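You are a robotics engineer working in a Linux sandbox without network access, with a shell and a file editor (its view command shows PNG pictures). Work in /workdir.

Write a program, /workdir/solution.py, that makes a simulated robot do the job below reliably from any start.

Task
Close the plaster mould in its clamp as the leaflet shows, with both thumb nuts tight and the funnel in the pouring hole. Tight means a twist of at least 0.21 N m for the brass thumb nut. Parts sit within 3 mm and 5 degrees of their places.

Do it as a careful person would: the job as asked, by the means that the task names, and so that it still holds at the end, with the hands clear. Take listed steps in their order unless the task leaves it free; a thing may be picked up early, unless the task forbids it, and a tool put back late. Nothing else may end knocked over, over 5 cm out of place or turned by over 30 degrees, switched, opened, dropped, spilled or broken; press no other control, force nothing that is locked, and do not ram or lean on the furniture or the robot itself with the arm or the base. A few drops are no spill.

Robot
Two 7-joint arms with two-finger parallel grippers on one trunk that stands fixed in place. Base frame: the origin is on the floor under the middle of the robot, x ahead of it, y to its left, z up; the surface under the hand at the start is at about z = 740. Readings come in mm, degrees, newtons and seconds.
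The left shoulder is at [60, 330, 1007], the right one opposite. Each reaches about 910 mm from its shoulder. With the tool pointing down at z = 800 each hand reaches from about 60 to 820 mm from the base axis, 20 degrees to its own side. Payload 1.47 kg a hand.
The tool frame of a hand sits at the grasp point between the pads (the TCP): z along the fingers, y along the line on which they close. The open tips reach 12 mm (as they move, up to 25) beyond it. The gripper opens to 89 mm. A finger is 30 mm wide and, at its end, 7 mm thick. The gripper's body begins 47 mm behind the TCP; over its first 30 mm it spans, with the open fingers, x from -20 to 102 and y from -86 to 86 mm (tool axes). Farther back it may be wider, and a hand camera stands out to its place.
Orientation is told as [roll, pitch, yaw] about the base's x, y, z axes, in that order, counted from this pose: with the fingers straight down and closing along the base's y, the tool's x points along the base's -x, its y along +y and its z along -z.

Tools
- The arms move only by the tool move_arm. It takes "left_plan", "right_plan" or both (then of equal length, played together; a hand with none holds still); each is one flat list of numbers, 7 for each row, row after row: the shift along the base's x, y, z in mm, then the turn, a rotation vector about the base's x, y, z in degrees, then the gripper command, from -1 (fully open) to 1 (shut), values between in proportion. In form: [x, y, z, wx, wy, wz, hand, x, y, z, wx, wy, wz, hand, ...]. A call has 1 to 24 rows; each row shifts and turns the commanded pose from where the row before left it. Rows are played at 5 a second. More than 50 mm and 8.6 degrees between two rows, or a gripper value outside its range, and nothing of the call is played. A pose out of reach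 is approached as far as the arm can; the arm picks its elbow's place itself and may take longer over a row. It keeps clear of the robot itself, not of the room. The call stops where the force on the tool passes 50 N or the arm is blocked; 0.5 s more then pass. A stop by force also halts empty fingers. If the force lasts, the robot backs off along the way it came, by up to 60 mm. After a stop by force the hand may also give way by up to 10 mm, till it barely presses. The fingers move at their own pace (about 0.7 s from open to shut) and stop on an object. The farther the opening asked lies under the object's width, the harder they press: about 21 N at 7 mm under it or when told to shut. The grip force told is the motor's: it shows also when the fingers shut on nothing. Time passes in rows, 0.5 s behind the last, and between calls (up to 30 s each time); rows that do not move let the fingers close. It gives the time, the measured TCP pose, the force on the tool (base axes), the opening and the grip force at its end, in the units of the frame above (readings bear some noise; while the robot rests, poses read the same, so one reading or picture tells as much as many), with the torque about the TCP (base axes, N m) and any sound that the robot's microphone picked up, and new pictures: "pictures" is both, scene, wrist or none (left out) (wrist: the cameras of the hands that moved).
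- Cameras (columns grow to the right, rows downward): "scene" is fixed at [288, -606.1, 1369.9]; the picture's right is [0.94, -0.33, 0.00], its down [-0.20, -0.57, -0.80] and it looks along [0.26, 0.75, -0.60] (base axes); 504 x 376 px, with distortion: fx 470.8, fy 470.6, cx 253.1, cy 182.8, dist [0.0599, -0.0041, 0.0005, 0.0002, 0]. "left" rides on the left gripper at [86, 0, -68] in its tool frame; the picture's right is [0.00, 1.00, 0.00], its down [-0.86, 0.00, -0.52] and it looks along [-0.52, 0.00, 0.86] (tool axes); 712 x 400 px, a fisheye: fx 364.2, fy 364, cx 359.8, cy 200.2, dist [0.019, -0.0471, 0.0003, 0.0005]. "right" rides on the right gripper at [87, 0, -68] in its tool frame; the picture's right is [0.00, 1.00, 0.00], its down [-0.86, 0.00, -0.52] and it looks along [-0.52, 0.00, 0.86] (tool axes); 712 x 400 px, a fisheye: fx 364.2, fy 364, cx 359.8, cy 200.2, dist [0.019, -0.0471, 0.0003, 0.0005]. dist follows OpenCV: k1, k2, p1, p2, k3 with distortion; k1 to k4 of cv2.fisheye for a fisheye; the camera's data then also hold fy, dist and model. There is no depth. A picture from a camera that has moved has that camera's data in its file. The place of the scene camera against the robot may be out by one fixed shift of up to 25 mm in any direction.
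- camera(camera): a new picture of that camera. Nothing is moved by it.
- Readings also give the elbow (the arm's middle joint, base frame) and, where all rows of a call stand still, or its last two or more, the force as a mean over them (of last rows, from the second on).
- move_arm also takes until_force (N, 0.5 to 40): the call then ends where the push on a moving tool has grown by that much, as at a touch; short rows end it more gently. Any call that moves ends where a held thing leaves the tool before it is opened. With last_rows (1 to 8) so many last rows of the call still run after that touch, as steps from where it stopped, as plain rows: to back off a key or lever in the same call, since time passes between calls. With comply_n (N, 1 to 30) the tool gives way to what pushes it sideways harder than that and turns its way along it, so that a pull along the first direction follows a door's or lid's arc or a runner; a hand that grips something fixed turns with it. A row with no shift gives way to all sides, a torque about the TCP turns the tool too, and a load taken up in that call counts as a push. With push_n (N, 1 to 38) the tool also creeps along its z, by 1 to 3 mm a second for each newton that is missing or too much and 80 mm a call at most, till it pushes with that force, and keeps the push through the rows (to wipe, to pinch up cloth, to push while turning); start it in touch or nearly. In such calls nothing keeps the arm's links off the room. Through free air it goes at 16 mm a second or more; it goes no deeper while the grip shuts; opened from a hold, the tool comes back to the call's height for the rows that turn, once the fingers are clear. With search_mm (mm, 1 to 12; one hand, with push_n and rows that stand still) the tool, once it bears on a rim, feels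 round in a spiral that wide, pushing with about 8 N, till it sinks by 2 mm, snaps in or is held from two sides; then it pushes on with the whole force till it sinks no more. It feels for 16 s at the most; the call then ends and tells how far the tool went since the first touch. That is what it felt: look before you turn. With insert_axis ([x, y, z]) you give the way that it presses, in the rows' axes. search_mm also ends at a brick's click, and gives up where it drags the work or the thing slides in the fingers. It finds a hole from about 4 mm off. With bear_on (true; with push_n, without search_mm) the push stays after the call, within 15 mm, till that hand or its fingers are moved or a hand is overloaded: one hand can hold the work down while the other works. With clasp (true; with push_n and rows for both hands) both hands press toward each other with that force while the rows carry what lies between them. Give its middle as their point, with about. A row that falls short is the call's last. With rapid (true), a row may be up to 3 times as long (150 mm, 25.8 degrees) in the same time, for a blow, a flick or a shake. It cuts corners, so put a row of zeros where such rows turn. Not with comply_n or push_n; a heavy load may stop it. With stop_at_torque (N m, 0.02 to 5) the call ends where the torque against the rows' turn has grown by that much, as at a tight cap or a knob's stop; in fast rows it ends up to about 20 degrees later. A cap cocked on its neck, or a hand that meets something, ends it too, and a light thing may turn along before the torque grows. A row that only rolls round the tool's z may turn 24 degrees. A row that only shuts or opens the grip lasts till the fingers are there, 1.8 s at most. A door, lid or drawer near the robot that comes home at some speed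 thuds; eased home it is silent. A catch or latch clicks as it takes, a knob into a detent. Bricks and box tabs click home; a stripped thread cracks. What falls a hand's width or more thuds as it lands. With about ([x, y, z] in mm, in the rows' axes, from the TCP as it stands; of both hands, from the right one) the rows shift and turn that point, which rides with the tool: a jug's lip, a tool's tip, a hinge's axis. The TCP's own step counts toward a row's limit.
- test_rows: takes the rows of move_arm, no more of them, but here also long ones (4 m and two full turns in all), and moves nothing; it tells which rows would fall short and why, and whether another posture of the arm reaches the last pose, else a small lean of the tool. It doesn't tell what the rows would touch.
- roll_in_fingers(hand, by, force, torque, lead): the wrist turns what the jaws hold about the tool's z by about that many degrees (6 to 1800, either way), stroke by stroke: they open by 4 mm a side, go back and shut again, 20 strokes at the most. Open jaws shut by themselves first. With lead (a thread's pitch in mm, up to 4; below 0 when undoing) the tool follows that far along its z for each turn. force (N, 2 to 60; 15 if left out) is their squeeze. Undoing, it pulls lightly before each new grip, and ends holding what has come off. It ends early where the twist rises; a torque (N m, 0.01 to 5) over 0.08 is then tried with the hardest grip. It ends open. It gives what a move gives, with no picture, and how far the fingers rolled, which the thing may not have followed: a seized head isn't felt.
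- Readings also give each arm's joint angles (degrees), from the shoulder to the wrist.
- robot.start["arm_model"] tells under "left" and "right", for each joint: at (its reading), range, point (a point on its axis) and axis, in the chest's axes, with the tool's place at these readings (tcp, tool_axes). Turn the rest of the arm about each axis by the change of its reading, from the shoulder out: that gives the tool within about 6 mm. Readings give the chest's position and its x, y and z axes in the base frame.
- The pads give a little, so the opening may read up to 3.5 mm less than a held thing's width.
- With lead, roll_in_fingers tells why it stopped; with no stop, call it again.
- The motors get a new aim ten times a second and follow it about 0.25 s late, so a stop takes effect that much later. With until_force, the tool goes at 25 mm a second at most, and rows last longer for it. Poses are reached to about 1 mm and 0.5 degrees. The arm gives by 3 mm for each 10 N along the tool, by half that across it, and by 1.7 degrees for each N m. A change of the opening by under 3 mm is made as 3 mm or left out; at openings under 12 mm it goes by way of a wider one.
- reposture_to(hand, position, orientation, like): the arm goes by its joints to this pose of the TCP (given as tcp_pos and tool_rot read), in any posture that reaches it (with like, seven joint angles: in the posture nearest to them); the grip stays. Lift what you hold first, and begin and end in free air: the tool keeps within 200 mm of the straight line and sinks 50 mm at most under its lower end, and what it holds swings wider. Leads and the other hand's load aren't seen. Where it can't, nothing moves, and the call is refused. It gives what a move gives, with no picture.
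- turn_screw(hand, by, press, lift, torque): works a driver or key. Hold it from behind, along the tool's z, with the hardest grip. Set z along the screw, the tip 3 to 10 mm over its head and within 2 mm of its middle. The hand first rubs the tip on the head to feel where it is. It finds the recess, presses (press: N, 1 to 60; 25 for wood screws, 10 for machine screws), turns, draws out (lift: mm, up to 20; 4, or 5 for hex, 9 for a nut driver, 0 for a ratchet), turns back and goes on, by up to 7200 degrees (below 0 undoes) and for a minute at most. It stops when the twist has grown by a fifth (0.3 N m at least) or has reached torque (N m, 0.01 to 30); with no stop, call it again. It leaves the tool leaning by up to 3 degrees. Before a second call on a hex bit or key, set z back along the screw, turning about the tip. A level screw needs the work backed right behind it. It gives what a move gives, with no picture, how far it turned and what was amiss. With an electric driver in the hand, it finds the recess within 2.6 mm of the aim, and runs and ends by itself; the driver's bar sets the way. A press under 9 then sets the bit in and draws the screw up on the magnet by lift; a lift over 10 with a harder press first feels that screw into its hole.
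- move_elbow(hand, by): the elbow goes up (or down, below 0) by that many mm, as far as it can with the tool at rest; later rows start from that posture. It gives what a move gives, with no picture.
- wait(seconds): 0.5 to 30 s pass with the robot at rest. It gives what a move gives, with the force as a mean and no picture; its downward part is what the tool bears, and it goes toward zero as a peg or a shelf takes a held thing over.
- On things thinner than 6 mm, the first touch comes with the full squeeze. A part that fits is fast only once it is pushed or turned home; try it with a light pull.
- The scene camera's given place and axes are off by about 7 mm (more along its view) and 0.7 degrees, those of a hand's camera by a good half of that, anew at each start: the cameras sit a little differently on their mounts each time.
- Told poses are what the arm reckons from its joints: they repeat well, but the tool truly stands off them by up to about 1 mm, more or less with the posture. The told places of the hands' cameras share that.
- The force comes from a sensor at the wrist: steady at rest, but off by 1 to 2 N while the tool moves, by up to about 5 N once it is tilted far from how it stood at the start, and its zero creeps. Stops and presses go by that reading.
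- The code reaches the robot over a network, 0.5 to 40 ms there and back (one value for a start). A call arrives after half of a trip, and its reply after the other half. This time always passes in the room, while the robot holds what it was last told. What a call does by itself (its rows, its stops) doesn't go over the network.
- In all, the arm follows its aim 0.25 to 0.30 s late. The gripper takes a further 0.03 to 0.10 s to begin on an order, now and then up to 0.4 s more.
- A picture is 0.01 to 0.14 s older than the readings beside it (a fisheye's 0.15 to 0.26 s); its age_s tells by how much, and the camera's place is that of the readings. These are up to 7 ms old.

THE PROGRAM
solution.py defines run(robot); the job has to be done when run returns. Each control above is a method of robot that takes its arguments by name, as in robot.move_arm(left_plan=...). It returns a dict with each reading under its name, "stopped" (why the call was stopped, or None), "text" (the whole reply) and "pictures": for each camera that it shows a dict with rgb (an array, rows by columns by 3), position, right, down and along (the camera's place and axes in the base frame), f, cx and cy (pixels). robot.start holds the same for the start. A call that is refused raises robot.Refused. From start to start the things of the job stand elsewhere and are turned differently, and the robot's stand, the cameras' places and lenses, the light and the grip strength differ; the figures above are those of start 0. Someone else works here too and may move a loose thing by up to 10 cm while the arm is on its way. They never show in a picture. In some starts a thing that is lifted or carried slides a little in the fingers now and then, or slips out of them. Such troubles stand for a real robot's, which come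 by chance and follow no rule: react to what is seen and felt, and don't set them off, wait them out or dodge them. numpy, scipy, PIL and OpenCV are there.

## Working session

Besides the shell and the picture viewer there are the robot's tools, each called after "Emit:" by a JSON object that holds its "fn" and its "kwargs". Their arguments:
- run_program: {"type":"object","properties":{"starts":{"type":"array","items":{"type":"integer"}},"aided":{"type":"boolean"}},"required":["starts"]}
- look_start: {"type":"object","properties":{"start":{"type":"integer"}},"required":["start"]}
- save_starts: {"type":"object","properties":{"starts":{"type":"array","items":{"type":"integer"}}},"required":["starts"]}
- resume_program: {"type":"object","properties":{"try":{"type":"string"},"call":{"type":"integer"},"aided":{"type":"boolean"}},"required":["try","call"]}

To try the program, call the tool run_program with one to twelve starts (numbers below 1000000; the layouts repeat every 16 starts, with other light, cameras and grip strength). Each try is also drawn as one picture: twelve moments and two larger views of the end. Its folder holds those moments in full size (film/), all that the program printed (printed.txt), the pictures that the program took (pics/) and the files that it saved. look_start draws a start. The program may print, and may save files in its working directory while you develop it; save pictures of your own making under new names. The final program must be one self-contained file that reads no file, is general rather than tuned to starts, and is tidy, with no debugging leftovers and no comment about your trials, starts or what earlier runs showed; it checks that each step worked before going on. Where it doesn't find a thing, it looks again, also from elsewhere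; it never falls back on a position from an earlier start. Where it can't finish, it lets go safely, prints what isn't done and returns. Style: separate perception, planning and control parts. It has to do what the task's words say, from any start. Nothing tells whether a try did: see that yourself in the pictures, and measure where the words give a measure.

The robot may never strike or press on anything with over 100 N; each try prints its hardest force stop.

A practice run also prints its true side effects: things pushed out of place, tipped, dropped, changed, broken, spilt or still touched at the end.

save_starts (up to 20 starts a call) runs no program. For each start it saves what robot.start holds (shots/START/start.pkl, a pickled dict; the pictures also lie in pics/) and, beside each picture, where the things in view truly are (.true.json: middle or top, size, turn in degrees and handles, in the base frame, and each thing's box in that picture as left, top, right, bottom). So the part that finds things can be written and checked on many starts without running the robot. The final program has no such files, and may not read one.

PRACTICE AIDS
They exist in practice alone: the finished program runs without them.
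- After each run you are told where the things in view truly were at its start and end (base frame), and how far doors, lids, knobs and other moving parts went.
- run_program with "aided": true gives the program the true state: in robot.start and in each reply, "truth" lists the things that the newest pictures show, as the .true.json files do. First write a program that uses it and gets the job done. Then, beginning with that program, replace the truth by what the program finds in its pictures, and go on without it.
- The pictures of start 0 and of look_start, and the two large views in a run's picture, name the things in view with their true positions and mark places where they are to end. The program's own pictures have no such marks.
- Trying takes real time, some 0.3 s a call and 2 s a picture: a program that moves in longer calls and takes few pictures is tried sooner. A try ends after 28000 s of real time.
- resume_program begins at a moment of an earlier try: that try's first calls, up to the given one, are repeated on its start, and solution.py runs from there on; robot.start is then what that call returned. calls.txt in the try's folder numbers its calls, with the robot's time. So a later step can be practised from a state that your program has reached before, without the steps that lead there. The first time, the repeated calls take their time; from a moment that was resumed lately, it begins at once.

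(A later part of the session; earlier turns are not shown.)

Emit:
{"fn": "run_program", "kwargs": {"starts": [98,99,101,103,104,105,106,107,109,110,111,112]}}

```text
start 98: the program ran to its end; ended at 1315 s after 730 calls; force stops 0; side effects: none; picture: runs/023_start98/film.png
truly, at the start (base frame, mm): mould clamp base middle [458.0, -53.0, 774.0], turned 1.0 degrees; blue mould half middle [458.0, 108.0, 749.0], turned -71.0 degrees; pink mould half middle [489.0, -223.0, 749.0], turned 26.0 degrees; clamp bar middle [706.0, -336.0, 745.0], turned -73.0 degrees; brass guide pin middle [718.0, 174.0, 754.0], turned -20.0 degrees; brass guide pin middle [511.0, -130.0, 754.0], turned -113.0 degrees; small yellow funnel middle [603.0, -4.0, 760.0], turned -109.0 degrees; brass thumb nut middle [735.0, 86.0, 747.0], turned -89.0 degrees; brass thumb nut middle [597.0, -107.0, 747.0], turned -152.0 degrees; short upright panel middle [532.0, -515.0, 778.0], turned -90.0 degrees; pin holder middle [635.0, 155.0, 750.0], turned -90.0 degrees; short upright panel middle [574.0, -515.0, 778.0], turned -90.0 degrees; short upright panel middle [616.0, -515.0, 778.0], turned -90.0 degrees; panel holder middle [595.0, -515.0, 748.0], turned -90.0 degrees; long back panel middle [658.0, -515.0, 778.0], turned -90.0 degrees
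truly, at the end (base frame, mm): mould clamp base middle [458.0, -53.0, 774.0], turned 1.0 degrees; blue mould half middle [459.0, -53.0, 761.0], turned -179.0 degrees; pink mould half middle [459.0, -53.0, 779.0], turned 1.0 degrees; clamp bar middle [459.0, -52.0, 793.0], turned -179.0 degrees; small yellow funnel middle [459.0, -52.0, 803.0], turned -93.0 degrees; brass thumb nut middle [522.0, -52.0, 805.0], turned 147.0 degrees; brass thumb nut middle [394.0, -54.0, 805.0], turned -28.0 degrees; short upright panel middle [532.0, -515.0, 778.0], turned -90.0 degrees; short upright panel middle [574.0, -515.0, 778.0], turned -90.0 degrees; short upright panel middle [616.0, -515.0, 778.0], turned -90.0 degrees; panel holder middle [595.0, -515.0, 748.0], turned -90.0 degrees; long back panel middle [658.0, -515.0, 778.0], turned -90.0 degrees
survey True missing [] | blue:l | pin:r | pin:l | TROUBLE the guide pin is not where it was | survey True missing [] | pin:l | TROUBLE the guide pin is not where it was | survey True missing [] | pin:l | TROUBLE the guide pin is not where it was | survey True missing [] | pin:l | TROUBLE the guide pin is not where it was | survey True missing [] | pin:l | TROUBLE the guide pin is not where it was | survey True missing [] | pin:l | pink:r | bar:r | nut:r | screw 930 | screw 890 | screw 196 | nut:l c18 t10/10 STAGE[528.  48.] up1.0 | slid [-1.6 -0.   1.6 -0.  -0.7  0. ] s0.69 | nut:r | screw 960 | screw 900 | screw 156 | screw 178T | screw 84 (it turns too hard, or the strokes slip, at about 0.28 N m) | screw 55T | screw 1T | funnel:r

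start 99: the program crashed; ended at 492 s after 364 calls; force stops 0; side effects: mould pin is still touched; picture: runs/023_start99/film.png
truly, at the start (base frame, mm): mould clamp base middle [575.0, -60.0, 774.0], turned -90.0 degrees; blue mould half middle [348.0, 7.0, 749.0], turned 60.0 degrees; pink mould half middle [383.0, -154.0, 749.0], turned -66.0 degrees; clamp bar middle [544.0, -269.0, 745.0], turned 95.0 degrees; brass guide pin middle [721.0, -49.0, 754.0], turned 137.0 degrees; brass guide pin middle [635.0, 259.0, 745.0], turned -106.0 degrees; small yellow funnel middle [437.0, 7.0, 760.0], turned 70.0 degrees; brass thumb nut middle [757.0, -337.0, 747.0], turned -32.0 degrees; brass thumb nut middle [718.0, 193.0, 747.0], turned -121.0 degrees; pin holder middle [576.0, 192.0, 750.0], turned -98.0 degrees; short upright panel middle [532.0, -515.0, 778.0], turned -90.0 degrees
truly, at the end (base frame, mm): mould clamp base middle [575.0, -60.0, 774.0], turned -90.0 degrees; blue mould half middle [576.0, -60.0, 761.0], turned 90.0 degrees; pink mould half middle [383.0, -154.0, 749.0], turned -66.0 degrees; clamp bar middle [544.0, -269.0, 745.0], turned 95.0 degrees; brass guide pin middle [576.0, -93.0, 772.0], turned 1.0 degrees; brass guide pin middle [540.0, 80.0, 825.0], turned 120.0 degrees; small yellow funnel middle [437.0, 7.0, 760.0], turned 70.0 degrees; brass thumb nut middle [757.0, -337.0, 747.0], turned -32.0 degrees; brass thumb nut middle [718.0, 193.0, 747.0], turned -121.0 degrees; pin holder middle [576.0, 192.0, 750.0], turned -98.0 degrees; mould leaflet middle [869.0, -74.0, 873.0], turned -87.0 degrees; short upright panel middle [532.0, -515.0, 778.0], turned -90.0 degrees; fresh square cast middle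 [810.0, 350.0, 746.0], turned 178.0 degrees; short upright panel middle [574.0, -515.0, 778.0], turned -90.0 degrees; short upright panel middle [616.0, -515.0, 778.0], turned -90.0 degrees; panel holder middle [595.0, -515.0, 748.0], turned -90.0 degrees
survey True missing [] | blue:r | pin:r c3 t10/10 5s | TROUBLE the guide pin is not between the fingers | survey True missing [] | pin:r c3 t10/10 6s | TROUBLE the guide pin is not where it was | survey True missing [] | pin:r c3 t10/10 6s | slid [-1.3 -0.   1.3  0.   1.9 -0. ] s0.67 | pin:l c28 STAGE[672.   0.] up0.0 | TROUBLE the guide pin has slipped | TROUBLE the guide pin has slipped | TROUBLE the guide pin has slipped | TROUBLE the guide pin has slipped | TROUBLE the guide pin has slipped | TROUBLE the guide pin has slipped | TROUBLE the guide pin has slipped | TROUBLE the guide pin has slipped | TROUBLE the guide pin has slipped | TROUBLE the guide pin has slipped | TROUBLE the guide pin has slipped | TROUBLE the guide pin has slipped | TROUBLE the guide pin has slipped
Traceback (most recent call last):
  File "solution.py", line 1740, in run
    try: _run(ROBOT[0])
         ~~~~^^^^^^^^^^
  File "solution.py", line 1625, in run
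    job.finish()
    ~~~~~~~~~~^^
  File "solution.py", line 1614, in finish
    self.empty_hand()
    ~~~~~~~~~~~~~~~^^
  File "solution.py", line 1593, in empty_hand
    self.set_down(arm, goal)
    ~~~~~~~~~~~~~^^^^^^^^^^^
  File "solution.py", line 1701, in g
    r = f(self, *a, **k)
  File "solution.py", line 1508, in set_down
    self.check_load(arm)
    ~~~~~~~~~~~~~~~^^^^^
  File "solution.py", line 1454, in check_load
    raise Trouble(f"the {arm.load.shape.name} has slipped")
<run_path>.Trouble: the guide pin has slipped

start 101: the program ran to its end; ended at 1065 s after 568 calls; force stops 0; side effects: none; picture: runs/023_start101/film.png
truly, at the start (base frame, mm): mould clamp base middle [619.0, -11.0, 774.0], turned -60.0 degrees; blue mould half middle [395.0, 80.0, 749.0], turned -142.0 degrees; pink mould half middle [550.0, -240.0, 749.0], turned 39.0 degrees; clamp bar middle [769.0, -291.0, 745.0], turned 144.0 degrees; brass guide pin middle [608.0, 110.0, 754.0], turned 128.0 degrees; brass guide pin middle [771.0, -70.0, 754.0], turned 45.0 degrees; small yellow funnel middle [531.0, 220.0, 754.0], turned -151.0 degrees; brass thumb nut middle [674.0, 229.0, 747.0], turned -151.0 degrees; brass thumb nut middle [762.0, 47.0, 747.0], turned 59.0 degrees; short upright panel middle [582.0, -465.0, 778.0], turned -90.0 degrees; short upright panel middle [624.0, -465.0, 778.0], turned -90.0 degrees; short upright panel middle [666.0, -465.0, 778.0], turned -90.0 degrees; pin holder middle [589.0, 248.0, 750.0], turned -83.0 degrees; panel holder middle [645.0, -465.0, 748.0], turned -90.0 degrees; long back panel middle [708.0, -465.0, 778.0], turned -90.0 degrees
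truly, at the end (base frame, mm): mould clamp base middle [619.0, -12.0, 774.0], turned -60.0 degrees; blue mould half middle [619.0, -11.0, 761.0], turned 120.0 degrees; pink mould half middle [620.0, -11.0, 779.0], turned 120.0 degrees; clamp bar middle [619.0, -11.0, 793.0], turned 120.0 degrees; small yellow funnel middle [619.0, -11.0, 803.0], turned -91.0 degrees; brass thumb nut middle [587.0, 44.0, 805.0], turned -78.0 degrees; brass thumb nut middle [651.0, -67.0, 805.0], turned -68.0 degrees; short upright panel middle [582.0, -465.0, 778.0], turned -90.0 degrees; pin holder middle [589.0, 248.0, 750.0], turned -83.0 degrees; short upright panel middle [624.0, -465.0, 778.0], turned -90.0 degrees; short upright panel middle [666.0, -465.0, 778.0], turned -90.0 degrees; panel holder middle [645.0, -465.0, 748.0], turned -90.0 degrees
survey True missing [] | blue:l | TROUBLE the blue half is not between the fingers | survey True missing [] | blue:l | pin:l | pin:r c3 t10/10 | pink:r | bar:r | TROUBLE a pose is out of the right arm's reach | survey True missing [] | bar:r | nut:l | screw 1110 | screw 900 | nut:l c18 t10/10 STAGE[504.  96.] up1.0 | nut:r | screw 1050 | screw 900 | screw 66 | screw 212T | screw 111T | screw 10T | funnel:l c9 t10/52 | seek [ -2.8  -4.1 -15. ]

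start 103: the program ran to its end; ended at 968 s after 498 calls; force stops 0; side effects: none; picture: runs/023_start103/film.png
truly, at the start (base frame, mm): mould clamp base middle [575.0, 40.0, 774.0], turned -90.0 degrees; blue mould half middle [713.0, 299.0, 749.0], turned -108.0 degrees; pink mould half middle [594.0, -144.0, 749.0], turned 148.0 degrees; clamp bar middle [425.0, 97.0, 745.0], turned -105.0 degrees; brass guide pin middle [579.0, 156.0, 754.0], turned 152.0 degrees; brass guide pin middle [718.0, 217.0, 754.0], turned 116.0 degrees; small yellow funnel middle [636.0, 157.0, 760.0], turned 165.0 degrees; brass thumb nut middle [547.0, 235.0, 747.0], turned -37.0 degrees; brass thumb nut middle [692.0, 42.0, 747.0], turned 91.0 degrees; pin holder middle [635.0, 255.0, 750.0], turned -90.0 degrees; short upright panel middle [532.0, -415.0, 778.0], turned -90.0 degrees; short upright panel middle [574.0, -415.0, 778.0], turned -90.0 degrees; short upright panel middle [616.0, -415.0, 778.0], turned -90.0 degrees; panel holder middle [595.0, -415.0, 748.0], turned -90.0 degrees; long back panel middle [658.0, -415.0, 778.0], turned -90.0 degrees
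truly, at the end (base frame, mm): mould clamp base middle [575.0, 40.0, 774.0], turned -90.0 degrees; blue mould half middle [575.0, 40.0, 761.0], turned 90.0 degrees; pink mould half middle [576.0, 41.0, 779.0], turned 90.0 degrees; clamp bar middle [576.0, 41.0, 793.0], turned -90.0 degrees; small yellow funnel middle [576.0, 40.0, 803.0], turned 150.0 degrees; brass thumb nut middle [575.0, 104.0, 805.0], turned 170.0 degrees; brass thumb nut middle [575.0, -24.0, 805.0], turned -126.0 degrees; short upright panel middle [532.0, -415.0, 778.0], turned -90.0 degrees; short upright panel middle [574.0, -415.0, 778.0], turned -90.0 degrees; short upright panel middle [616.0, -415.0, 778.0], turned -90.0 degrees; panel holder middle [595.0, -415.0, 748.0], turned -90.0 degrees; long back panel middle [658.0, -415.0, 778.0], turned -90.0 degrees; pin holder middle [635.0, 255.0, 750.0], turned -90.0 degrees
survey True missing [] | blue:l | pin:l | pin:l | pink:r | bar:l | TROUBLE a finger met something beside the clamp bar | survey True missing [] | bar:l | nut:l | slid [ 0.2 -0.   3.4 -0.  -0.   0. ] s0.68 | screw 1210 | screw 806 | nut:l | screw 1030 | screw 890 | screw 96 | screw 184T | screw 80 (it turns too hard, or the strokes slip, at about 0.27 N m) | screw 0T | screw 1T | funnel:l

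start 104: the program ran to its end; ended at 984 s after 539 calls; force stops 0; side effects: none; picture: runs/023_start104/film.png
truly, at the start (base frame, mm): mould clamp base middle [504.0, -5.0, 774.0], turned 130.0 degrees; blue mould half middle [666.0, 27.0, 749.0], turned 38.0 degrees; pink mould half middle [561.0, -223.0, 749.0], turned -94.0 degrees; clamp bar middle [731.0, -202.0, 745.0], turned 52.0 degrees; brass guide pin middle [643.0, 123.0, 754.0], turned -39.0 degrees; brass guide pin middle [756.0, 217.0, 754.0], turned -56.0 degrees; small yellow funnel middle [480.0, 283.0, 760.0], turned 116.0 degrees; brass thumb nut middle [522.0, 186.0, 747.0], turned -129.0 degrees; brass thumb nut middle [654.0, -335.0, 747.0], turned -130.0 degrees
truly, at the end (base frame, mm): mould clamp base middle [504.0, -5.0, 774.0], turned 130.0 degrees; blue mould half middle [505.0, -5.0, 761.0], turned 130.0 degrees; pink mould half middle [505.0, -5.0, 779.0], turned -50.0 degrees; clamp bar middle [505.0, -5.0, 793.0], turned 130.0 degrees; small yellow funnel middle [505.0, -5.0, 803.0], turned 157.0 degrees; brass thumb nut middle [463.0, 44.0, 805.0], turned 161.0 degrees; brass thumb nut middle [545.0, -54.0, 805.0], turned -105.0 degrees; short upright panel middle [582.0, -465.0, 778.0], turned -90.0 degrees; short upright panel middle [624.0, -465.0, 778.0], turned -90.0 degrees; short upright panel middle [666.0, -465.0, 778.0], turned -90.0 degrees; panel holder middle [645.0, -465.0, 748.0], turned -90.0 degrees
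survey True missing [] | blue:l | pin:l | TROUBLE the guide pin is not where it was | survey True missing [] | pin:l | TROUBLE the guide pin is not where it was | survey True missing [] | pin:l | pin:l c5 t10/10 | pink:r | bar:r | nut:l | screw 1210 | screw 806 | nut:r c6 | screw 1170 | screw 846 | screw 186T | screw 106T | screw 1T | funnel:l

start 105: the program ran to its end; ended at 858 s after 415 calls; force stops 0; side effects: none; picture: runs/023_start105/film.png
truly, at the start (base frame, mm): mould clamp base middle [596.0, -65.0, 774.0], turned -91.0 degrees; blue mould half middle [389.0, 19.0, 749.0], turned -49.0 degrees; pink mould half middle [453.0, -229.0, 749.0], turned -1.0 degrees; clamp bar middle [612.0, -309.0, 745.0], turned -89.0 degrees; brass guide pin middle [564.0, 255.0, 754.0], turned 51.0 degrees; brass guide pin middle [688.0, 40.0, 754.0], turned 136.0 degrees; small yellow funnel middle [428.0, -80.0, 760.0], turned -29.0 degrees; brass thumb nut middle [705.0, 158.0, 747.0], turned 162.0 degrees; brass thumb nut middle [527.0, 162.0, 747.0], turned -111.0 degrees; pin holder middle [635.0, 155.0, 750.0], turned -90.0 degrees; short upright panel middle [532.0, -515.0, 778.0], turned -90.0 degrees
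truly, at the end (base frame, mm): mould clamp base middle [595.0, -64.0, 774.0], turned -91.0 degrees; blue mould half middle [596.0, -65.0, 761.0], turned -91.0 degrees; pink mould half middle [596.0, -64.0, 779.0], turned 89.0 degrees; clamp bar middle [596.0, -64.0, 793.0], turned 89.0 degrees; small yellow funnel middle [597.0, -64.0, 803.0], turned 149.0 degrees; brass thumb nut middle [596.0, 0.0, 805.0], turned 153.0 degrees; brass thumb nut middle [594.0, -128.0, 805.0], turned -87.0 degrees; short upright panel middle [532.0, -515.0, 778.0], turned -90.0 degrees; short upright panel middle [574.0, -515.0, 778.0], turned -90.0 degrees; short upright panel middle [616.0, -515.0, 778.0], turned -90.0 degrees; panel holder middle [595.0, -515.0, 748.0], turned -90.0 degrees
survey True missing [] | blue:r | pin:l | pin:l | slid [-1.1 -0.   1.4  0.  -0.6 -0. ] s0.93 | seek [-1.   0.5 -9.8] | pink:r | bar:r | nut:l | screw 1020 | screw 900 | screw 96 | nut:l | screw 1010 | screw 910 | screw 96 | screw 171T | screw 153T | screw 1T | funnel:r

start 106: the program ran to its end; ended at 1099 s after 793 calls; force stops 0; side effects: none; picture: runs/023_start106/film.png
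truly, at the start (base frame, mm): mould clamp base middle [579.0, 9.0, 774.0], turned -94.0 degrees; blue mould half middle [550.0, 208.0, 749.0], turned -99.0 degrees; pink mould half middle [427.0, 94.0, 749.0], turned -3.0 degrees; clamp bar middle [517.0, -232.0, 745.0], turned 63.0 degrees; brass guide pin middle [476.0, 147.0, 754.0], turned -136.0 degrees; brass guide pin middle [445.0, 201.0, 754.0], turned 38.0 degrees; small yellow funnel middle [421.0, -1.0, 760.0], turned -160.0 degrees; brass thumb nut middle [431.0, 185.0, 747.0], turned -133.0 degrees; brass thumb nut middle [684.0, -6.0, 747.0], turned -31.0 degrees; pin holder middle [635.0, 205.0, 750.0], turned -90.0 degrees; short upright panel middle [532.0, -465.0, 778.0], turned -90.0 degrees; short upright panel middle [574.0, -465.0, 778.0], turned -90.0 degrees; short upright panel middle [616.0, -465.0, 778.0], turned -90.0 degrees
truly, at the end (base frame, mm): mould clamp base middle [579.0, 9.0, 774.0], turned -94.0 degrees; blue mould half middle [579.0, 8.0, 761.0], turned 86.0 degrees; pink mould half middle [427.0, 94.0, 749.0], turned -3.0 degrees; clamp bar middle [517.0, -232.0, 745.0], turned 63.0 degrees; brass guide pin middle [581.0, 42.0, 772.0], turned 55.0 degrees; brass guide pin middle [577.0, -12.0, 775.0], turned 17.0 degrees; small yellow funnel middle [421.0, -1.0, 760.0], turned -160.0 degrees; brass thumb nut middle [431.0, 185.0, 747.0], turned -133.0 degrees; brass thumb nut middle [684.0, -6.0, 747.0], turned -31.0 degrees; short upright panel middle [532.0, -465.0, 778.0], turned -90.0 degrees; short upright panel middle [574.0, -465.0, 778.0], turned -90.0 degrees; short upright panel middle [616.0, -465.0, 778.0], turned -90.0 degrees; panel holder middle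 [595.0, -465.0, 748.0], turned -90.0 degrees; long back panel middle [658.0, -465.0, 778.0], turned -90.0 degrees; pin holder middle [635.0, 205.0, 750.0], turned -90.0 degrees
survey True missing [] | blue:l | pin:l | pin:l | slid [-1.5 -0.   1.6 -0.  -0.5 -0. ] s0.83 | seek [-2.4  0.9 -4.6] | seek [-0.8  0.9 -2.1] | TROUBLE the guide pin does not sit in its place | survey True missing ['pin'] | TROUBLE no guide pin is seen within reach | survey True missing ['pin'] | TROUBLE no guide pin is seen within reach | survey True missing ['pin'] | TROUBLE no guide pin is seen within reach | survey True missing ['pin'] | TROUBLE no guide pin is seen within reach | survey True missing ['pin'] | TROUBLE no guide pin is seen within reach | survey True missing ['pin'] | TROUBLE no guide pin is seen within reach | survey True missing ['pin'] | TROUBLE no guide pin is seen within reach | survey True missing ['pin'] | TROUBLE no guide pin is seen within reach | survey True missing ['pin'] | TROUBLE no guide pin is seen within reach | survey True missing ['pin'] | TROUBLE no guide pin is seen within reach | survey True missing ['pin'] | TROUBLE no guide pin is seen within reach | survey True missing ['pin'] | TROUBLE no guide pin is seen within reach | survey True missing ['pin'] | TROUBLE no guide pin is seen within reach

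start 107: the program ran to its end; ended at 1609 s after 960 calls; force stops 0; side effects: none; picture: runs/023_start107/film.png
truly, at the start (base frame, mm): mould clamp base middle [566.0, -84.0, 774.0], turned -85.0 degrees; blue mould half middle [713.0, 157.0, 749.0], turned -79.0 degrees; pink mould half middle [401.0, -14.0, 749.0], turned -16.0 degrees; clamp bar middle [533.0, -324.0, 745.0], turned -46.0 degrees; brass guide pin middle [551.0, 234.0, 754.0], turned 23.0 degrees; brass guide pin middle [686.0, 268.0, 754.0], turned 11.0 degrees; small yellow funnel middle [694.0, -86.0, 760.0], turned 53.0 degrees; brass thumb nut middle [492.0, -211.0, 747.0], turned 135.0 degrees; brass thumb nut middle [405.0, -313.0, 747.0], turned -121.0 degrees; pin holder middle [635.0, 155.0, 750.0], turned -90.0 degrees
truly, at the end (base frame, mm): mould clamp base middle [566.0, -85.0, 774.0], turned -86.0 degrees; blue mould half middle [567.0, -85.0, 761.0], turned -86.0 degrees; pink mould half middle [567.0, -85.0, 779.0], turned 94.0 degrees; clamp bar middle [567.0, -84.0, 793.0], turned 94.0 degrees; small yellow funnel middle [567.0, -84.0, 803.0], turned 57.0 degrees; brass thumb nut middle [571.0, -149.0, 805.0], turned 120.0 degrees; brass thumb nut middle [562.0, -21.0, 805.0], turned -129.0 degrees; short upright panel middle [532.0, -515.0, 778.0], turned -90.0 degrees; short upright panel middle [574.0, -515.0, 778.0], turned -90.0 degrees; short upright panel middle [616.0, -515.0, 778.0], turned -90.0 degrees; panel holder middle [595.0, -515.0, 748.0], turned -90.0 degrees
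survey True missing [] | blue:l c3 | pin:l | TROUBLE the guide pin is not where it was | survey True missing [] | pin:l | TROUBLE the guide pin is not where it was | survey True missing [] | pin:l | TROUBLE the guide pin is not where it was | survey True missing [] | pin:l | TROUBLE the guide pin is not where it was | survey True missing [] | pin:l | TROUBLE the guide pin is not between the fingers | survey True missing [] | pin:l | TROUBLE the guide pin is not where it was | survey True missing [] | pin:l | TROUBLE the guide pin is not where it was | survey True missing [] | pin:l | TROUBLE the guide pin is not where it was | survey True missing [] | pin:l | slid [ 0.1 -0.   1.3  0.  -0.   0. ] s0.67 | pin:l | TROUBLE the guide pin is not between the fingers | survey True missing [] | pin:l | pink:r | bar:r | nut:r | screw 960 | screw 890 | screw 166 | nut:r | TROUBLE the thumb nut is not between the fingers | survey True missing [] | nut:r | screw 920 | screw 1096 | screw 180T | screw 153T | screw 1T | funnel:r

start 109: the program ran to its end; ended at 1292 s after 937 calls; force stops 0; side effects: none; picture: runs/023_start109/film.png
truly, at the start (base frame, mm): mould clamp base middle [628.0, -90.0, 774.0], turned 94.0 degrees; blue mould half middle [723.0, 87.0, 749.0], turned -114.0 degrees; pink mould half middle [437.0, -301.0, 749.0], turned -37.0 degrees; clamp bar middle [487.0, -5.0, 745.0], turned -72.0 degrees; brass guide pin middle [647.0, 270.0, 754.0], turned 82.0 degrees; brass guide pin middle [562.0, 42.0, 754.0], turned 7.0 degrees; small yellow funnel middle [568.0, -259.0, 760.0], turned -3.0 degrees; brass thumb nut middle [569.0, 61.0, 747.0], turned -169.0 degrees; brass thumb nut middle [689.0, 294.0, 747.0], turned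 45.0 degrees; pin holder middle [635.0, 155.0, 750.0], turned -90.0 degrees; short upright panel middle [532.0, -515.0, 778.0], turned -90.0 degrees; short upright panel middle [574.0, -515.0, 778.0], turned -90.0 degrees
truly, at the end (base frame, mm): mould clamp base middle [628.0, -90.0, 774.0], turned 94.0 degrees; blue mould half middle [629.0, -90.0, 761.0], turned 94.0 degrees; pink mould half middle [437.0, -301.0, 749.0], turned -37.0 degrees; clamp bar middle [487.0, -5.0, 745.0], turned -72.0 degrees; brass guide pin middle [626.0, -58.0, 772.0], turned -124.0 degrees; brass guide pin middle [631.0, -126.0, 778.0], turned 85.0 degrees; small yellow funnel middle [568.0, -259.0, 760.0], turned -3.0 degrees; brass thumb nut middle [569.0, 61.0, 747.0], turned -169.0 degrees; brass thumb nut middle [689.0, 294.0, 747.0], turned 45.0 degrees; short upright panel middle [532.0, -515.0, 778.0], turned -90.0 degrees; short upright panel middle [574.0, -515.0, 778.0], turned -90.0 degrees; short upright panel middle [616.0, -515.0, 778.0], turned -90.0 degrees; panel holder middle [595.0, -515.0, 748.0], turned -90.0 degrees; long back panel middle [658.0, -515.0, 778.0], turned -90.0 degrees
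survey True missing ['pin'] | blue:l | pin:l | seek [-2.4  0.7 -4.7] | TROUBLE no guide pin is seen within reach | survey True missing ['pin'] | TROUBLE no guide pin is seen within reach | survey True missing ['pin'] | pin:r | TROUBLE the right arm fell short of its pose | slid [-1.5 -0.  -0.6 -0.  -2.  -0. ] s0.41 | survey True missing [] | pin:r | TROUBLE the guide pin has slipped | survey True missing [] | pin:r | TROUBLE the guide pin has slipped | slid [-1.2  0.   1.1  0.   0.3  0. ] s0.55 | survey True missing [] | pin:r | TROUBLE the guide pin has slipped | survey True missing [] | pin:r | TROUBLE the guide pin has slipped | slid [ 0.1  0.   1.4 -0.  -0.   0. ] s0.54 | survey True missing [] | pin:r | slid [-1.9  0.   1.  -0.  -2.4 -0. ] s0.39 | seek [ -1.   -5.9 -11.3] | TROUBLE the guide pin does not sit in its place | survey True missing ['pin'] | TROUBLE no guide pin is seen within reach | survey True missing ['pin'] | TROUBLE no guide pin is seen within reach | survey True missing ['pin'] | TROUBLE no guide pin is seen within reach | survey True missing ['pin'] | TROUBLE no guide pin is seen within reach | survey True missing ['pin'] | TROUBLE no guide pin is seen within reach | survey True missing ['pin'] | TROUBLE no guide pin is seen within reach

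start 110: the program ran to its end; ended at 1313 s after 734 calls; force stops 0; side effects: none; picture: runs/023_start110/film.png
truly, at the start (base frame, mm): mould clamp base middle [613.0, -26.0, 774.0], turned -91.0 degrees; blue mould half middle [492.0, 167.0, 749.0], turned 169.0 degrees; pink mould half middle [522.0, -174.0, 749.0], turned 13.0 degrees; clamp bar middle [661.0, -248.0, 745.0], turned 120.0 degrees; brass guide pin middle [566.0, 218.0, 754.0], turned -55.0 degrees; brass guide pin middle [732.0, 174.0, 754.0], turned 124.0 degrees; small yellow funnel middle [496.0, 55.0, 760.0], turned -174.0 degrees; brass thumb nut middle [695.0, -113.0, 747.0], turned 177.0 degrees; brass thumb nut middle [737.0, 65.0, 747.0], turned 27.0 degrees; pin holder middle [635.0, 155.0, 750.0], turned -90.0 degrees; short upright panel middle [532.0, -515.0, 778.0], turned -90.0 degrees
truly, at the end (base frame, mm): mould clamp base middle [613.0, -25.0, 774.0], turned -91.0 degrees; blue mould half middle [613.0, -25.0, 761.0], turned 89.0 degrees; pink mould half middle [614.0, -25.0, 779.0], turned -90.0 degrees; clamp bar middle [613.0, -26.0, 793.0], turned 90.0 degrees; small yellow funnel middle [613.0, -26.0, 803.0], turned -100.0 degrees; brass thumb nut middle [612.0, -89.0, 805.0], turned -28.0 degrees; brass thumb nut middle [613.0, 39.0, 805.0], turned -45.0 degrees; short upright panel middle [532.0, -515.0, 778.0], turned -90.0 degrees; short upright panel middle [574.0, -515.0, 778.0], turned -90.0 degrees; short upright panel middle [616.0, -515.0, 778.0], turned -90.0 degrees; panel holder middle [595.0, -515.0, 748.0], turned -90.0 degrees
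survey True missing [] | blue:l | TROUBLE the blue half is not between the fingers | survey True missing [] | blue:l | pin:l | TROUBLE the left arm was stopped in row 4 (left hand): the held thing left the tool; the commanded pose is now the measured one | survey True missing [] | pin:l | pin:l c30 t56/34 STAGE[480. 120.] up1.0 | pin:l | TROUBLE the left arm was stopped in row 5 (left hand): the held thing left the tool; the commanded pose is now the measured one | survey True missing [] | pin:l c29 t56/34 STAGE[480. 120.] up1.0 | pin:l | pink:r | slid [ 0.2 -0.   4.2 -0.   0.1 -0. ] s0.86 | bar:r | TROUBLE the right arm was stopped in row 14 (right hand): the held thing left the tool; the commanded pose is now the measured one | survey True missing [] | bar:r | seek [-1.  -1.2 -1.9] | nut:r | slid [-0.3  0.   7.4  0.   0.6 -0. ] s0.74 | screw 1030 | screw 900 | screw 86 | nut:l c19 t10/10 STAGE[480. 120.] up1.0 | slid [-1.7  0.   3.   0.  -3.1  0. ] s0.85 | nut:l | screw 950 | screw 900 | screw 166 | screw 180T | screw 191T | screw 2T | funnel:l

start 111: the program ran to its end; ended at 1383 s after 904 calls; force stops 0; side effects: none; picture: runs/023_start111/film.png
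truly, at the start (base frame, mm): mould clamp base middle [478.0, -46.0, 774.0], turned 67.0 degrees; blue mould half middle [770.0, 182.0, 749.0], turned 70.0 degrees; pink mould half middle [735.0, -346.0, 749.0], turned -39.0 degrees; clamp bar middle [685.0, -214.0, 745.0], turned 176.0 degrees; brass guide pin middle [743.0, 273.0, 754.0], turned 35.0 degrees; brass guide pin middle [624.0, 254.0, 754.0], turned -48.0 degrees; small yellow funnel middle [614.0, 24.0, 760.0], turned 159.0 degrees; brass thumb nut middle [653.0, 362.0, 747.0], turned -1.0 degrees; brass thumb nut middle [560.0, -234.0, 747.0], turned 42.0 degrees; pin holder middle [685.0, 155.0, 750.0], turned -90.0 degrees
truly, at the end (base frame, mm): mould clamp base middle [478.0, -46.0, 774.0], turned 67.0 degrees; blue mould half middle [478.0, -46.0, 761.0], turned -112.0 degrees; pink mould half middle [735.0, -346.0, 749.0], turned -39.0 degrees; clamp bar middle [685.0, -214.0, 745.0], turned 176.0 degrees; brass guide pin middle [743.0, 273.0, 754.0], turned 35.0 degrees; brass guide pin middle [490.0, -16.0, 772.0], turned 95.0 degrees; small yellow funnel middle [614.0, 24.0, 760.0], turned 159.0 degrees; brass thumb nut middle [653.0, 362.0, 747.0], turned -1.0 degrees; brass thumb nut middle [560.0, -234.0, 747.0], turned 42.0 degrees; short upright panel middle [582.0, -515.0, 778.0], turned -90.0 degrees; short upright panel middle [624.0, -515.0, 778.0], turned -90.0 degrees
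survey True missing [] | blue:l c5 t4/0 | TROUBLE a finger met something beside the blue half | survey True missing [] | blue:r c36 t45/45 STAGE[600. -96.] up1.0 | blue:r | slid [ 0.   0.   4.8  0.  -0.3 -0.1] s0.95 | pin:l | seek [ -1.4   1.4 -10. ] | pin:l | TROUBLE the guide pin is not where it was | survey True missing ['pin'] | pin:l c28 STAGE[542.  96.] up0.0 5s | TROUBLE the guide pin is not where it was | survey True missing [] | pin:l | TROUBLE the guide pin is not where it was | survey True missing [] | pin:l | TROUBLE the guide pin is not where it was | survey True missing ['pin'] | pin:l c28 STAGE[542.  96.] up0.0 5s | TROUBLE the guide pin is not where it was | survey True missing [] | pin:l | TROUBLE the guide pin is not between the fingers | survey True missing [] | pin:l | TROUBLE the guide pin is not where it was | survey True missing ['pin'] | pin:l c28 STAGE[528.  72.] up0.0 5s | TROUBLE the guide pin is not where it was | survey True missing ['pin'] | pin:l | TROUBLE the guide pin is not where it was | survey True missing [] | pin:l | TROUBLE the guide pin is not between the fingers | survey True missing ['pin'] | pin:l | TROUBLE the guide pin is not where it was | survey True missing [] | pin:l | TROUBLE the guide pin is not between the fingers | survey True missing [] | pin:l | TROUBLE the guide pin is not between the fingers

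start 112: the program ran to its end; ended at 1474 s after 981 calls; force stops 0; side effects: none; picture: runs/023_start112/film.png
truly, at the start (base frame, mm): mould clamp base middle [613.0, 58.0, 774.0], turned 90.0 degrees; blue mould half middle [371.0, 117.0, 749.0], turned 26.0 degrees; pink mould half middle [489.0, -191.0, 749.0], turned -112.0 degrees; clamp bar middle [629.0, -185.0, 745.0], turned 109.0 degrees; brass guide pin middle [533.0, 299.0, 754.0], turned -115.0 degrees; brass guide pin middle [743.0, -27.0, 754.0], turned -83.0 degrees; small yellow funnel middle [552.0, 191.0, 760.0], turned -139.0 degrees; brass thumb nut middle [433.0, -46.0, 747.0], turned -1.0 degrees; brass thumb nut middle [726.0, -140.0, 747.0], turned 28.0 degrees; pin holder middle [635.0, 255.0, 750.0], turned -90.0 degrees; short upright panel middle [532.0, -415.0, 778.0], turned -90.0 degrees
truly, at the end (base frame, mm): mould clamp base middle [613.0, 58.0, 774.0], turned 90.0 degrees; blue mould half middle [613.0, 58.0, 761.0], turned -90.0 degrees; pink mould half middle [614.0, 59.0, 779.0], turned -89.0 degrees; clamp bar middle [614.0, 59.0, 793.0], turned 90.0 degrees; small yellow funnel middle [552.0, 191.0, 760.0], turned -139.0 degrees; brass thumb nut middle [613.0, -6.0, 806.0], turned 152.0 degrees; brass thumb nut middle [613.0, 122.0, 806.0], turned 151.0 degrees; short upright panel middle [532.0, -415.0, 778.0], turned -90.0 degrees; short upright panel middle [574.0, -415.0, 778.0], turned -90.0 degrees; short upright panel middle [616.0, -415.0, 778.0], turned -90.0 degrees; panel holder middle [595.0, -415.0, 748.0], turned -90.0 degrees; long back panel middle [658.0, -415.0, 778.0], turned -90.0 degrees; pin holder middle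 [635.0, 255.0, 750.0], turned -90.0 degrees
survey True missing [] | blue:l | pin:l | pin:r c4 t10/10 | TROUBLE the guide pin is not where it was | survey True missing [] | pin:r c4 t10/10 | TROUBLE the guide pin is not between the fingers | survey True missing [] | pin:r c4 t10/10 | TROUBLE the guide pin is not where it was | survey True missing [] | pin:r c4 t10/10 | TROUBLE the guide pin is not where it was | survey True missing [] | pin:r c4 t10/10 | pink:r | TROUBLE a finger met something beside the pink half | survey True missing [] | pink:r | bar:r | slid [-0.5 -0.   5.2  0.  -0.6 -0. ] s0.92 | nut:r | screw 1210 | screw 806 | nut:r c3 | screw 1150 | screw 866 | TROUBLE a pose is out of the right arm's reach | survey True missing [] | TROUBLE a pose is out of the right arm's reach | survey True missing [] | TROUBLE a pose is out of the right arm's reach | survey True missing [] | TROUBLE a pose is out of the right arm's reach | survey True missing [] | TROUBLE a pose is out of the right arm's reach | survey True missing [] | TROUBLE a pose is out of the right arm's reach | survey True missing [] | TROUBLE a pose is out of the right arm's reach | survey True missing [] | TROUBLE a pose is out of the right arm's reach | survey True missing [] | TROUBLE a pose is out of the right arm's reach
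```

```bash
cat /tmp/mon.txt | tail -20; cd /workdir; ls; ls runs | tail -20; wc -l dev/p*.py dev/x_dbg.py
```

```text
08:12:50 773 6 0.18
08:13:20 761 6 0.11
08:13:50 757 6 0.06
08:14:20 762 6 0.10
08:14:50 762 6 0.06
08:15:20 793 6 0.12
08:15:50 551 3 0.12
08:16:21 550 3 0.07
08:16:51 562 3 0.10
08:17:21 555 3 0.06
08:17:51 554 3 0.11
08:18:21 558 3 0.07
08:18:51 557 3 0.10
08:19:21 361 0 0.06
08:19:51 355 0 0.03
08:20:21 361 0 0.17
08:20:51 417 0 0.47
08:21:21 374 0 0.28
08:21:51 371 0 0.17
08:22:21 366 0 0.10
__pycache__
dev
dev_bak1
pics
runs
shots
solution.py
start0
surveys
015_start12
016_start12
017_start12
018_start12
019_start12
020_start12
021_start12
022_start12
023_start101
023_start103
023_start104
023_start105
023_start106
023_start107
023_start109
023_start110
023_start111
023_start112
023_start98
023_start99
  106 dev/p0_head.py
  195 dev/p1_parts.py
  481 dev/p2_percep.py
  336 dev/p3_plan.py
  186 dev/p4_ctrl.py
  321 dev/p5_job.py
  116 dev/x_dbg.py
 1741 total
```

```bash
cd /workdir/dev; cat p0_head.py p1_parts.py
```

```text
"""Close the plaster mould in its clamp, step by step as the leaflet shows.

Lengths are in mm, angles in degrees and poses are 4 x 4 matrices in the base frame.
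The file has four parts: geometry, perception, planning and control.
"""
import copy
import functools
import itertools
from dataclasses import dataclass

import cv2
import numpy as np
from scipy import ndimage
from scipy.spatial.transform import Rotation

# ======================================================================================
# Geometry
# ======================================================================================

X, Y, Z = np.eye(3)
TOOL_DOWN = np.diag([-1.0, 1.0, -1.0, 1.0])


def shift(x=0.0, y=0.0, z=0.0):
    pose = np.eye(4)
    pose[:3, 3] = x, y, z
    return pose


def turn(axis, degrees=1.0):
    pose = np.eye(4)
    pose[:3, :3] = cv2.Rodrigues(np.radians(np.asarray(axis, float) * degrees))[0]
    return pose


def nudge(step):
    """The pose for a shift (first three numbers) and a rotation vector (last three)."""
    return shift(*step[:3]) @ turn(step[3:])


def inverse(pose):
    result = np.eye(4)
    result[:3, :3] = pose[:3, :3].T
    result[:3, 3] = -pose[:3, :3].T @ pose[:3, 3]
    return result


def apply(pose, points):
    return np.asarray(points, float) @ pose[:3, :3].T + pose[:3, 3]


def offset(start, goal):
    """Shift and rotation vector, in base axes, that lead from one pose to another."""
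    rotation = Rotation.from_matrix(goal[:3, :3] @ start[:3, :3].T)
    return np.r_[goal[:3, 3] - start[:3, 3], rotation.as_rotvec(degrees=True)]


def placed(pose, position):
    result = pose.copy()
    result[:3, 3] = position
    return result


def moved(pose, step):
    """The opposite of `offset`: a pose shifted, and turned about its own origin, in base axes."""
    return placed(turn(step[3:]) @ pose, pose[:3, 3] + step[:3])


def unit(vectors):
    return vectors / (np.linalg.norm(vectors, axis=-1, keepdims=True) + 1e-12)


def heading(pose):
    return np.degrees(np.arctan2(pose[1, 0], pose[0, 0]))


def angle_between(a, b):
    return np.degrees(np.arccos(np.clip(unit(a) @ unit(b), -1.0, 1.0)))


def ring(radius, z, count=36, x=0.0):
    angles = np.arange(count) * 2 * np.pi / count
    return np.c_[x + radius * np.cos(angles), radius * np.sin(angles), np.full(count, z)]


def rectangle(length, width, z):
    return np.array([[length, width, 0], [-length, width, 0], [-length, -width, 0], [length, -width, 0]]) / 2 + z * Z


def corners(low, high):
    return np.array(list(itertools.product(*zip(low, high))), float)


def along_loop(loop, spacing, margin=0.0):
    """Evenly spaced points on a closed polygon, each with the direction of its side."""
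    sides = np.roll(loop, -1, axis=0) - loop
    lengths = np.linalg.norm(sides, axis=1)
    ends = np.cumsum(lengths)
    count = max(8, int(ends[-1] / spacing))
    marks = (np.arange(count) + 0.5) * ends[-1] / count
    side = np.searchsorted(ends, marks)
    into = marks - (ends - lengths)[side]
    keep = (into >= margin) & (lengths[side] - into >= margin)
    directions = unit(sides)[side]
    return (loop[side] + directions * into[:, None])[keep], directions[keep]


# ---- The parts. Each has its origin in the middle of its underside, z up as in the leaflet.

LUMINANCE = (0.33, 0.34, 0.33)


def outline(vertices, eye):
    """The vertices on a convex solid's silhouette, anticlockwise as the eye sees them."""
    sight = unit(vertices.mean(axis=0) - eye)
    across = unit(np.cross(sight, np.eye(3)[np.argmin(np.abs(sight))]))
    rays = vertices - eye
    flat = np.c_[rays @ across, rays @ np.cross(across, sight)] / (rays @ sight)[:, None]
    return vertices[cv2.convexHull(np.float32(flat * 1000), returnPoints=False)[:, 0]]


def edge_set(points, directions, tint, drop=0.0):
    """Rows of point, direction, colour weights and height of the wall below the edge.

    Under the colour weights the picture is brighter on the left of the direction.
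    """
    return np.c_[points, directions, np.tile([*tint, drop], (len(points), 1))]


def lying(shape, tilt):
    """The pose of a part that is tilted about its y axis and touches the ground."""
    return shift(z=-apply(turn(Y, tilt), np.vstack(shape.solids))[:, 2].min()) @ turn(Y, tilt)


class Slab:
    """A flat block with round holes along its middle, given as (x, radius)."""

    turned = False

    def __init__(self, name, colour, tint, size, holes=(), cavity=None):
        self.name, self.colour = name, colour
        self.length, self.width, self.height = size
        self.solids = [corners((-self.length / 2, -self.width / 2, 0), (self.length / 2, self.width / 2, self.height))]
        self.tilts = (0,)
        self.rim = edge_set(*along_loop(rectangle(*size), 2.5, 2.0), tint, self.height)
        loops = [along_loop(ring(radius, self.height, x=x)[::-1], 1.5) for x, radius in holes]
        loops += [along_loop(rectangle(*cavity, self.height)[::-1], 3.0, 2.0)] if cavity else []
        self.marks = [edge_set(*loop, tint) for loop in loops]

    def edges(self, eye):
        return np.vstack([self.rim, *self.marks])

    def squeezed(self, opening):
        """The shape between shut fingers; the mould's halves are soft and get narrower."""
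        shape = copy.copy(self)
        scale = np.ones(self.rim.shape[1])
        scale[1] = opening / self.width if self in (BLUE, PINK) else 1.0
        shape.rim, shape.marks = self.rim * scale, [mark * scale for mark in self.marks]
        return shape


class Plate(Slab):
    """The clamp's base: a plate with two black fences and two studs."""

    def __init__(self):
        super().__init__("clamp base", "light", LUMINANCE, (170.0, 100.0, 12.0))
        self.rim[:, 2] -= 1.0  # the plate's edge is rounded
        self.rim[:, 9] = 0.0
        fence = np.array([[24.5, 31.6], [48.6, 31.6], [48.6, -31.6], [24.5, -31.6],
                          [24.5, -28.0], [45.0, -28.0], [45.0, 28.0], [24.5, 28.0]])
        loops = [np.c_[side * fence, np.full(8, self.height)] for side in (1, -1)]
        self.fences = np.vstack([edge_set(*along_loop(loop, 2.5, 2.5), LUMINANCE) for loop in loops])
        for side in (1, -1):
            self.solids.append(np.vstack([ring(4.0, z, 12, side * STUD_X) for z in (0, STUD_TOP)]))
            self.solids.append(corners((side * 45, -32, 0), (side * 49, 32, 17)))
            self.solids += [corners((side * 24, y * 28, 0), (side * 49, y * 32, 17)) for y in (1, -1)]

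    def edges(self, eye):
        fences = self.fences.copy()
        far_side = np.sum(np.cross(Z, fences[:, 3:6]) * (eye - fences[:, :3]), axis=1) < 0
        fences[far_side, 2] += FENCE_HEIGHT
        return np.vstack([self.rim, fences])


class Turned:
    """A round part made of convex pieces, each a list of (z, radius), with circles on its top."""

    turned = True

    def __init__(self, name, colour, tint, pieces, circles, tilts):
        self.name, self.colour, self.tint = name, colour, tint
        self.solids = [np.vstack([ring(radius, z) for z, radius in piece]) for piece in pieces]
        vertices = np.vstack(self.solids)
        self.width, self.height = 2 * vertices[:, 0].max(), vertices[:, 2].max()
        self.length = self.width
        self.circles, self.tilts = circles, tilts

    def squeezed(self, opening):
        return self

    def edges(self, eye):
        loops = [outline(solid, eye) for solid in self.solids]
        sets = []
        for loop in loops:
            points, directions = along_loop(loop, 1.2)
            free = np.ones(len(points), bool)
            for other in loops:
                if other is not loop:
                    walls = unit(np.cross(np.roll(other, -1, axis=0) - eye, other - eye))
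                    free &= ((points - eye) @ walls.T).min(axis=1) < -1.0
            sets.append(edge_set(points[free], directions[free], self.tint))
        if eye[2] > self.height + 15:
            for radius, sense in self.circles:
                points, directions = along_loop(ring(radius, self.height)[::sense], 1.2)
                near = np.sum(unit(points * (1, 1, 0)) * unit(eye - points), axis=1) > 0.3
                keep = near | (sense < 0)
                sets.append(edge_set(points[keep], directions[keep], LUMINANCE))
        return np.vstack(sets)


STUD_X, STUD_TOP, FENCE_HEIGHT = 64.0, 68.0, 4.0
PIN_X, PIN_DEPTH = 33.0, 12.0
THREAD_PITCH = 1.25
NUT_START = 7.2  # how high over its seat a nut rests on the first turn of the thread
WOOD, BRASS = (0.6, 0.6, -1.0), (0.55, 0.55, -1.0)

BASE = Plate()
BLUE = Slab("blue half", "blue", (-1.0, 0.2, 1.0), (88.0, 54.0, 18.0), [(-PIN_X, 5.2), (PIN_X, 5.2)], (43.8, 35.8))
PINK = Slab("pink half", "pink", (1.4, -1.0, 0.0), (88.0, 54.0, 18.0), [(-PIN_X, 5.5), (0, 7.0), (PIN_X, 5.5)])
BAR = Slab("clamp bar", "warm", WOOD, (160.0, 40.0, 10.0), [(-STUD_X, 4.8), (0, 7.0), (STUD_X, 4.8)])
HOLDER = Slab("pin holder", "warm", WOOD, (160.0, 48.0, 21.0))
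PIN = Turned("guide pin", "warm", BRASS, [[(0, 3.8), (3, 5.0), (25, 5.0), (28, 3.8)]], [], (0, 90))
NUT = Turned("thumb nut", "warm", BRASS, [[(4.5, 14.8), (15, 14.8)], [(0, 9.0), (4.5, 9.0)]],
             [(4.1, -1), (14.8, 1)], (0, 90, 180))
FUNNEL = Turned("funnel", "yellow", BRASS, [[(15, 9.0), (29, 21.0), (41, 21.0)], [(0, 5.0), (2.5, 6.3), (15, 6.3)]],
                [], (0, 62, 180))


@dataclass(eq=False)
class Slot:
    """Where a part belongs, in the frame of the clamp's base."""

    shape: object
    x: float
    z: float
    entry: float
    guide: object = BASE
    start: float = 0.0

    @property
    def pose(self):
        return shift(self.x, 0, self.z)


# The leaflet's steps. `entry` is the height over its seat at which a part engages, `guide` is the
# part that it engages with, and `start` is the height at which it comes to rest without being turned.
STEPS = [[Slot(BLUE, 0, 12, FENCE_HEIGHT)],
         [Slot(PIN, x, 30 - PIN_DEPTH, PIN_DEPTH, BLUE) for x in (-PIN_X, PIN_X)],
         [Slot(PINK, 0, 30, PIN.height - PIN_DEPTH, BLUE)],
         [Slot(BAR, 0, 48, STUD_TOP - 48)],
         [Slot(NUT, x, 58, STUD_TOP - 58, BASE, NUT_START) for x in (-STUD_X, STUD_X)],
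         [Slot(FUNNEL, 0, 43, 15, BAR)]]


@dataclass(eq=False)
class Thing:
    """A part where it was last seen."""

    shape: object
    pose: np.ndarray

    def solids(self):
        return [apply(self.pose, solid) for solid in self.shape.solids]

    def middle(self):
        return apply(self.pose, self.shape.height / 2 * Z)


# ---- The gripper, in its tool frame.

FINGER_HALF_WIDTH = 15.0


def tip_reach(opening):
    """How far the fingertips lie beyond the TCP; they swing on 55 mm links."""
    return np.sqrt(55.0 ** 2 - (opening / 2 - 9.0) ** 2) - 29.2


def finger_boxes(opening):
    """Boxes (low corner, high corner) around both fingers and their links."""
    tip, inner = tip_reach(opening), opening / 2
    layers = [(0, 18, inner, 8), (18, 36, inner, 13), (36, 50, inner, 22), (50, 73, 0, inner + 38)]
    return [((-FINGER_HALF_WIDTH, min(side * y, side * (y + thick)), tip - far),
             (FINGER_HALF_WIDTH, max(side * y, side * (y + thick)), tip - near))
            for side in (1, -1) for near, far, y, thick in layers]


BODY_BOXES = [((-22, -55, -77), (40, 55, -47)), ((40, -25, -100), (104, 25, -47)),
              ((-45, -55, -150), (70, 55, -77)), ((-85, -30, -170), (-45, 30, -100)),
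              ((-55, -55, -290), (55, 55, -150))]
```

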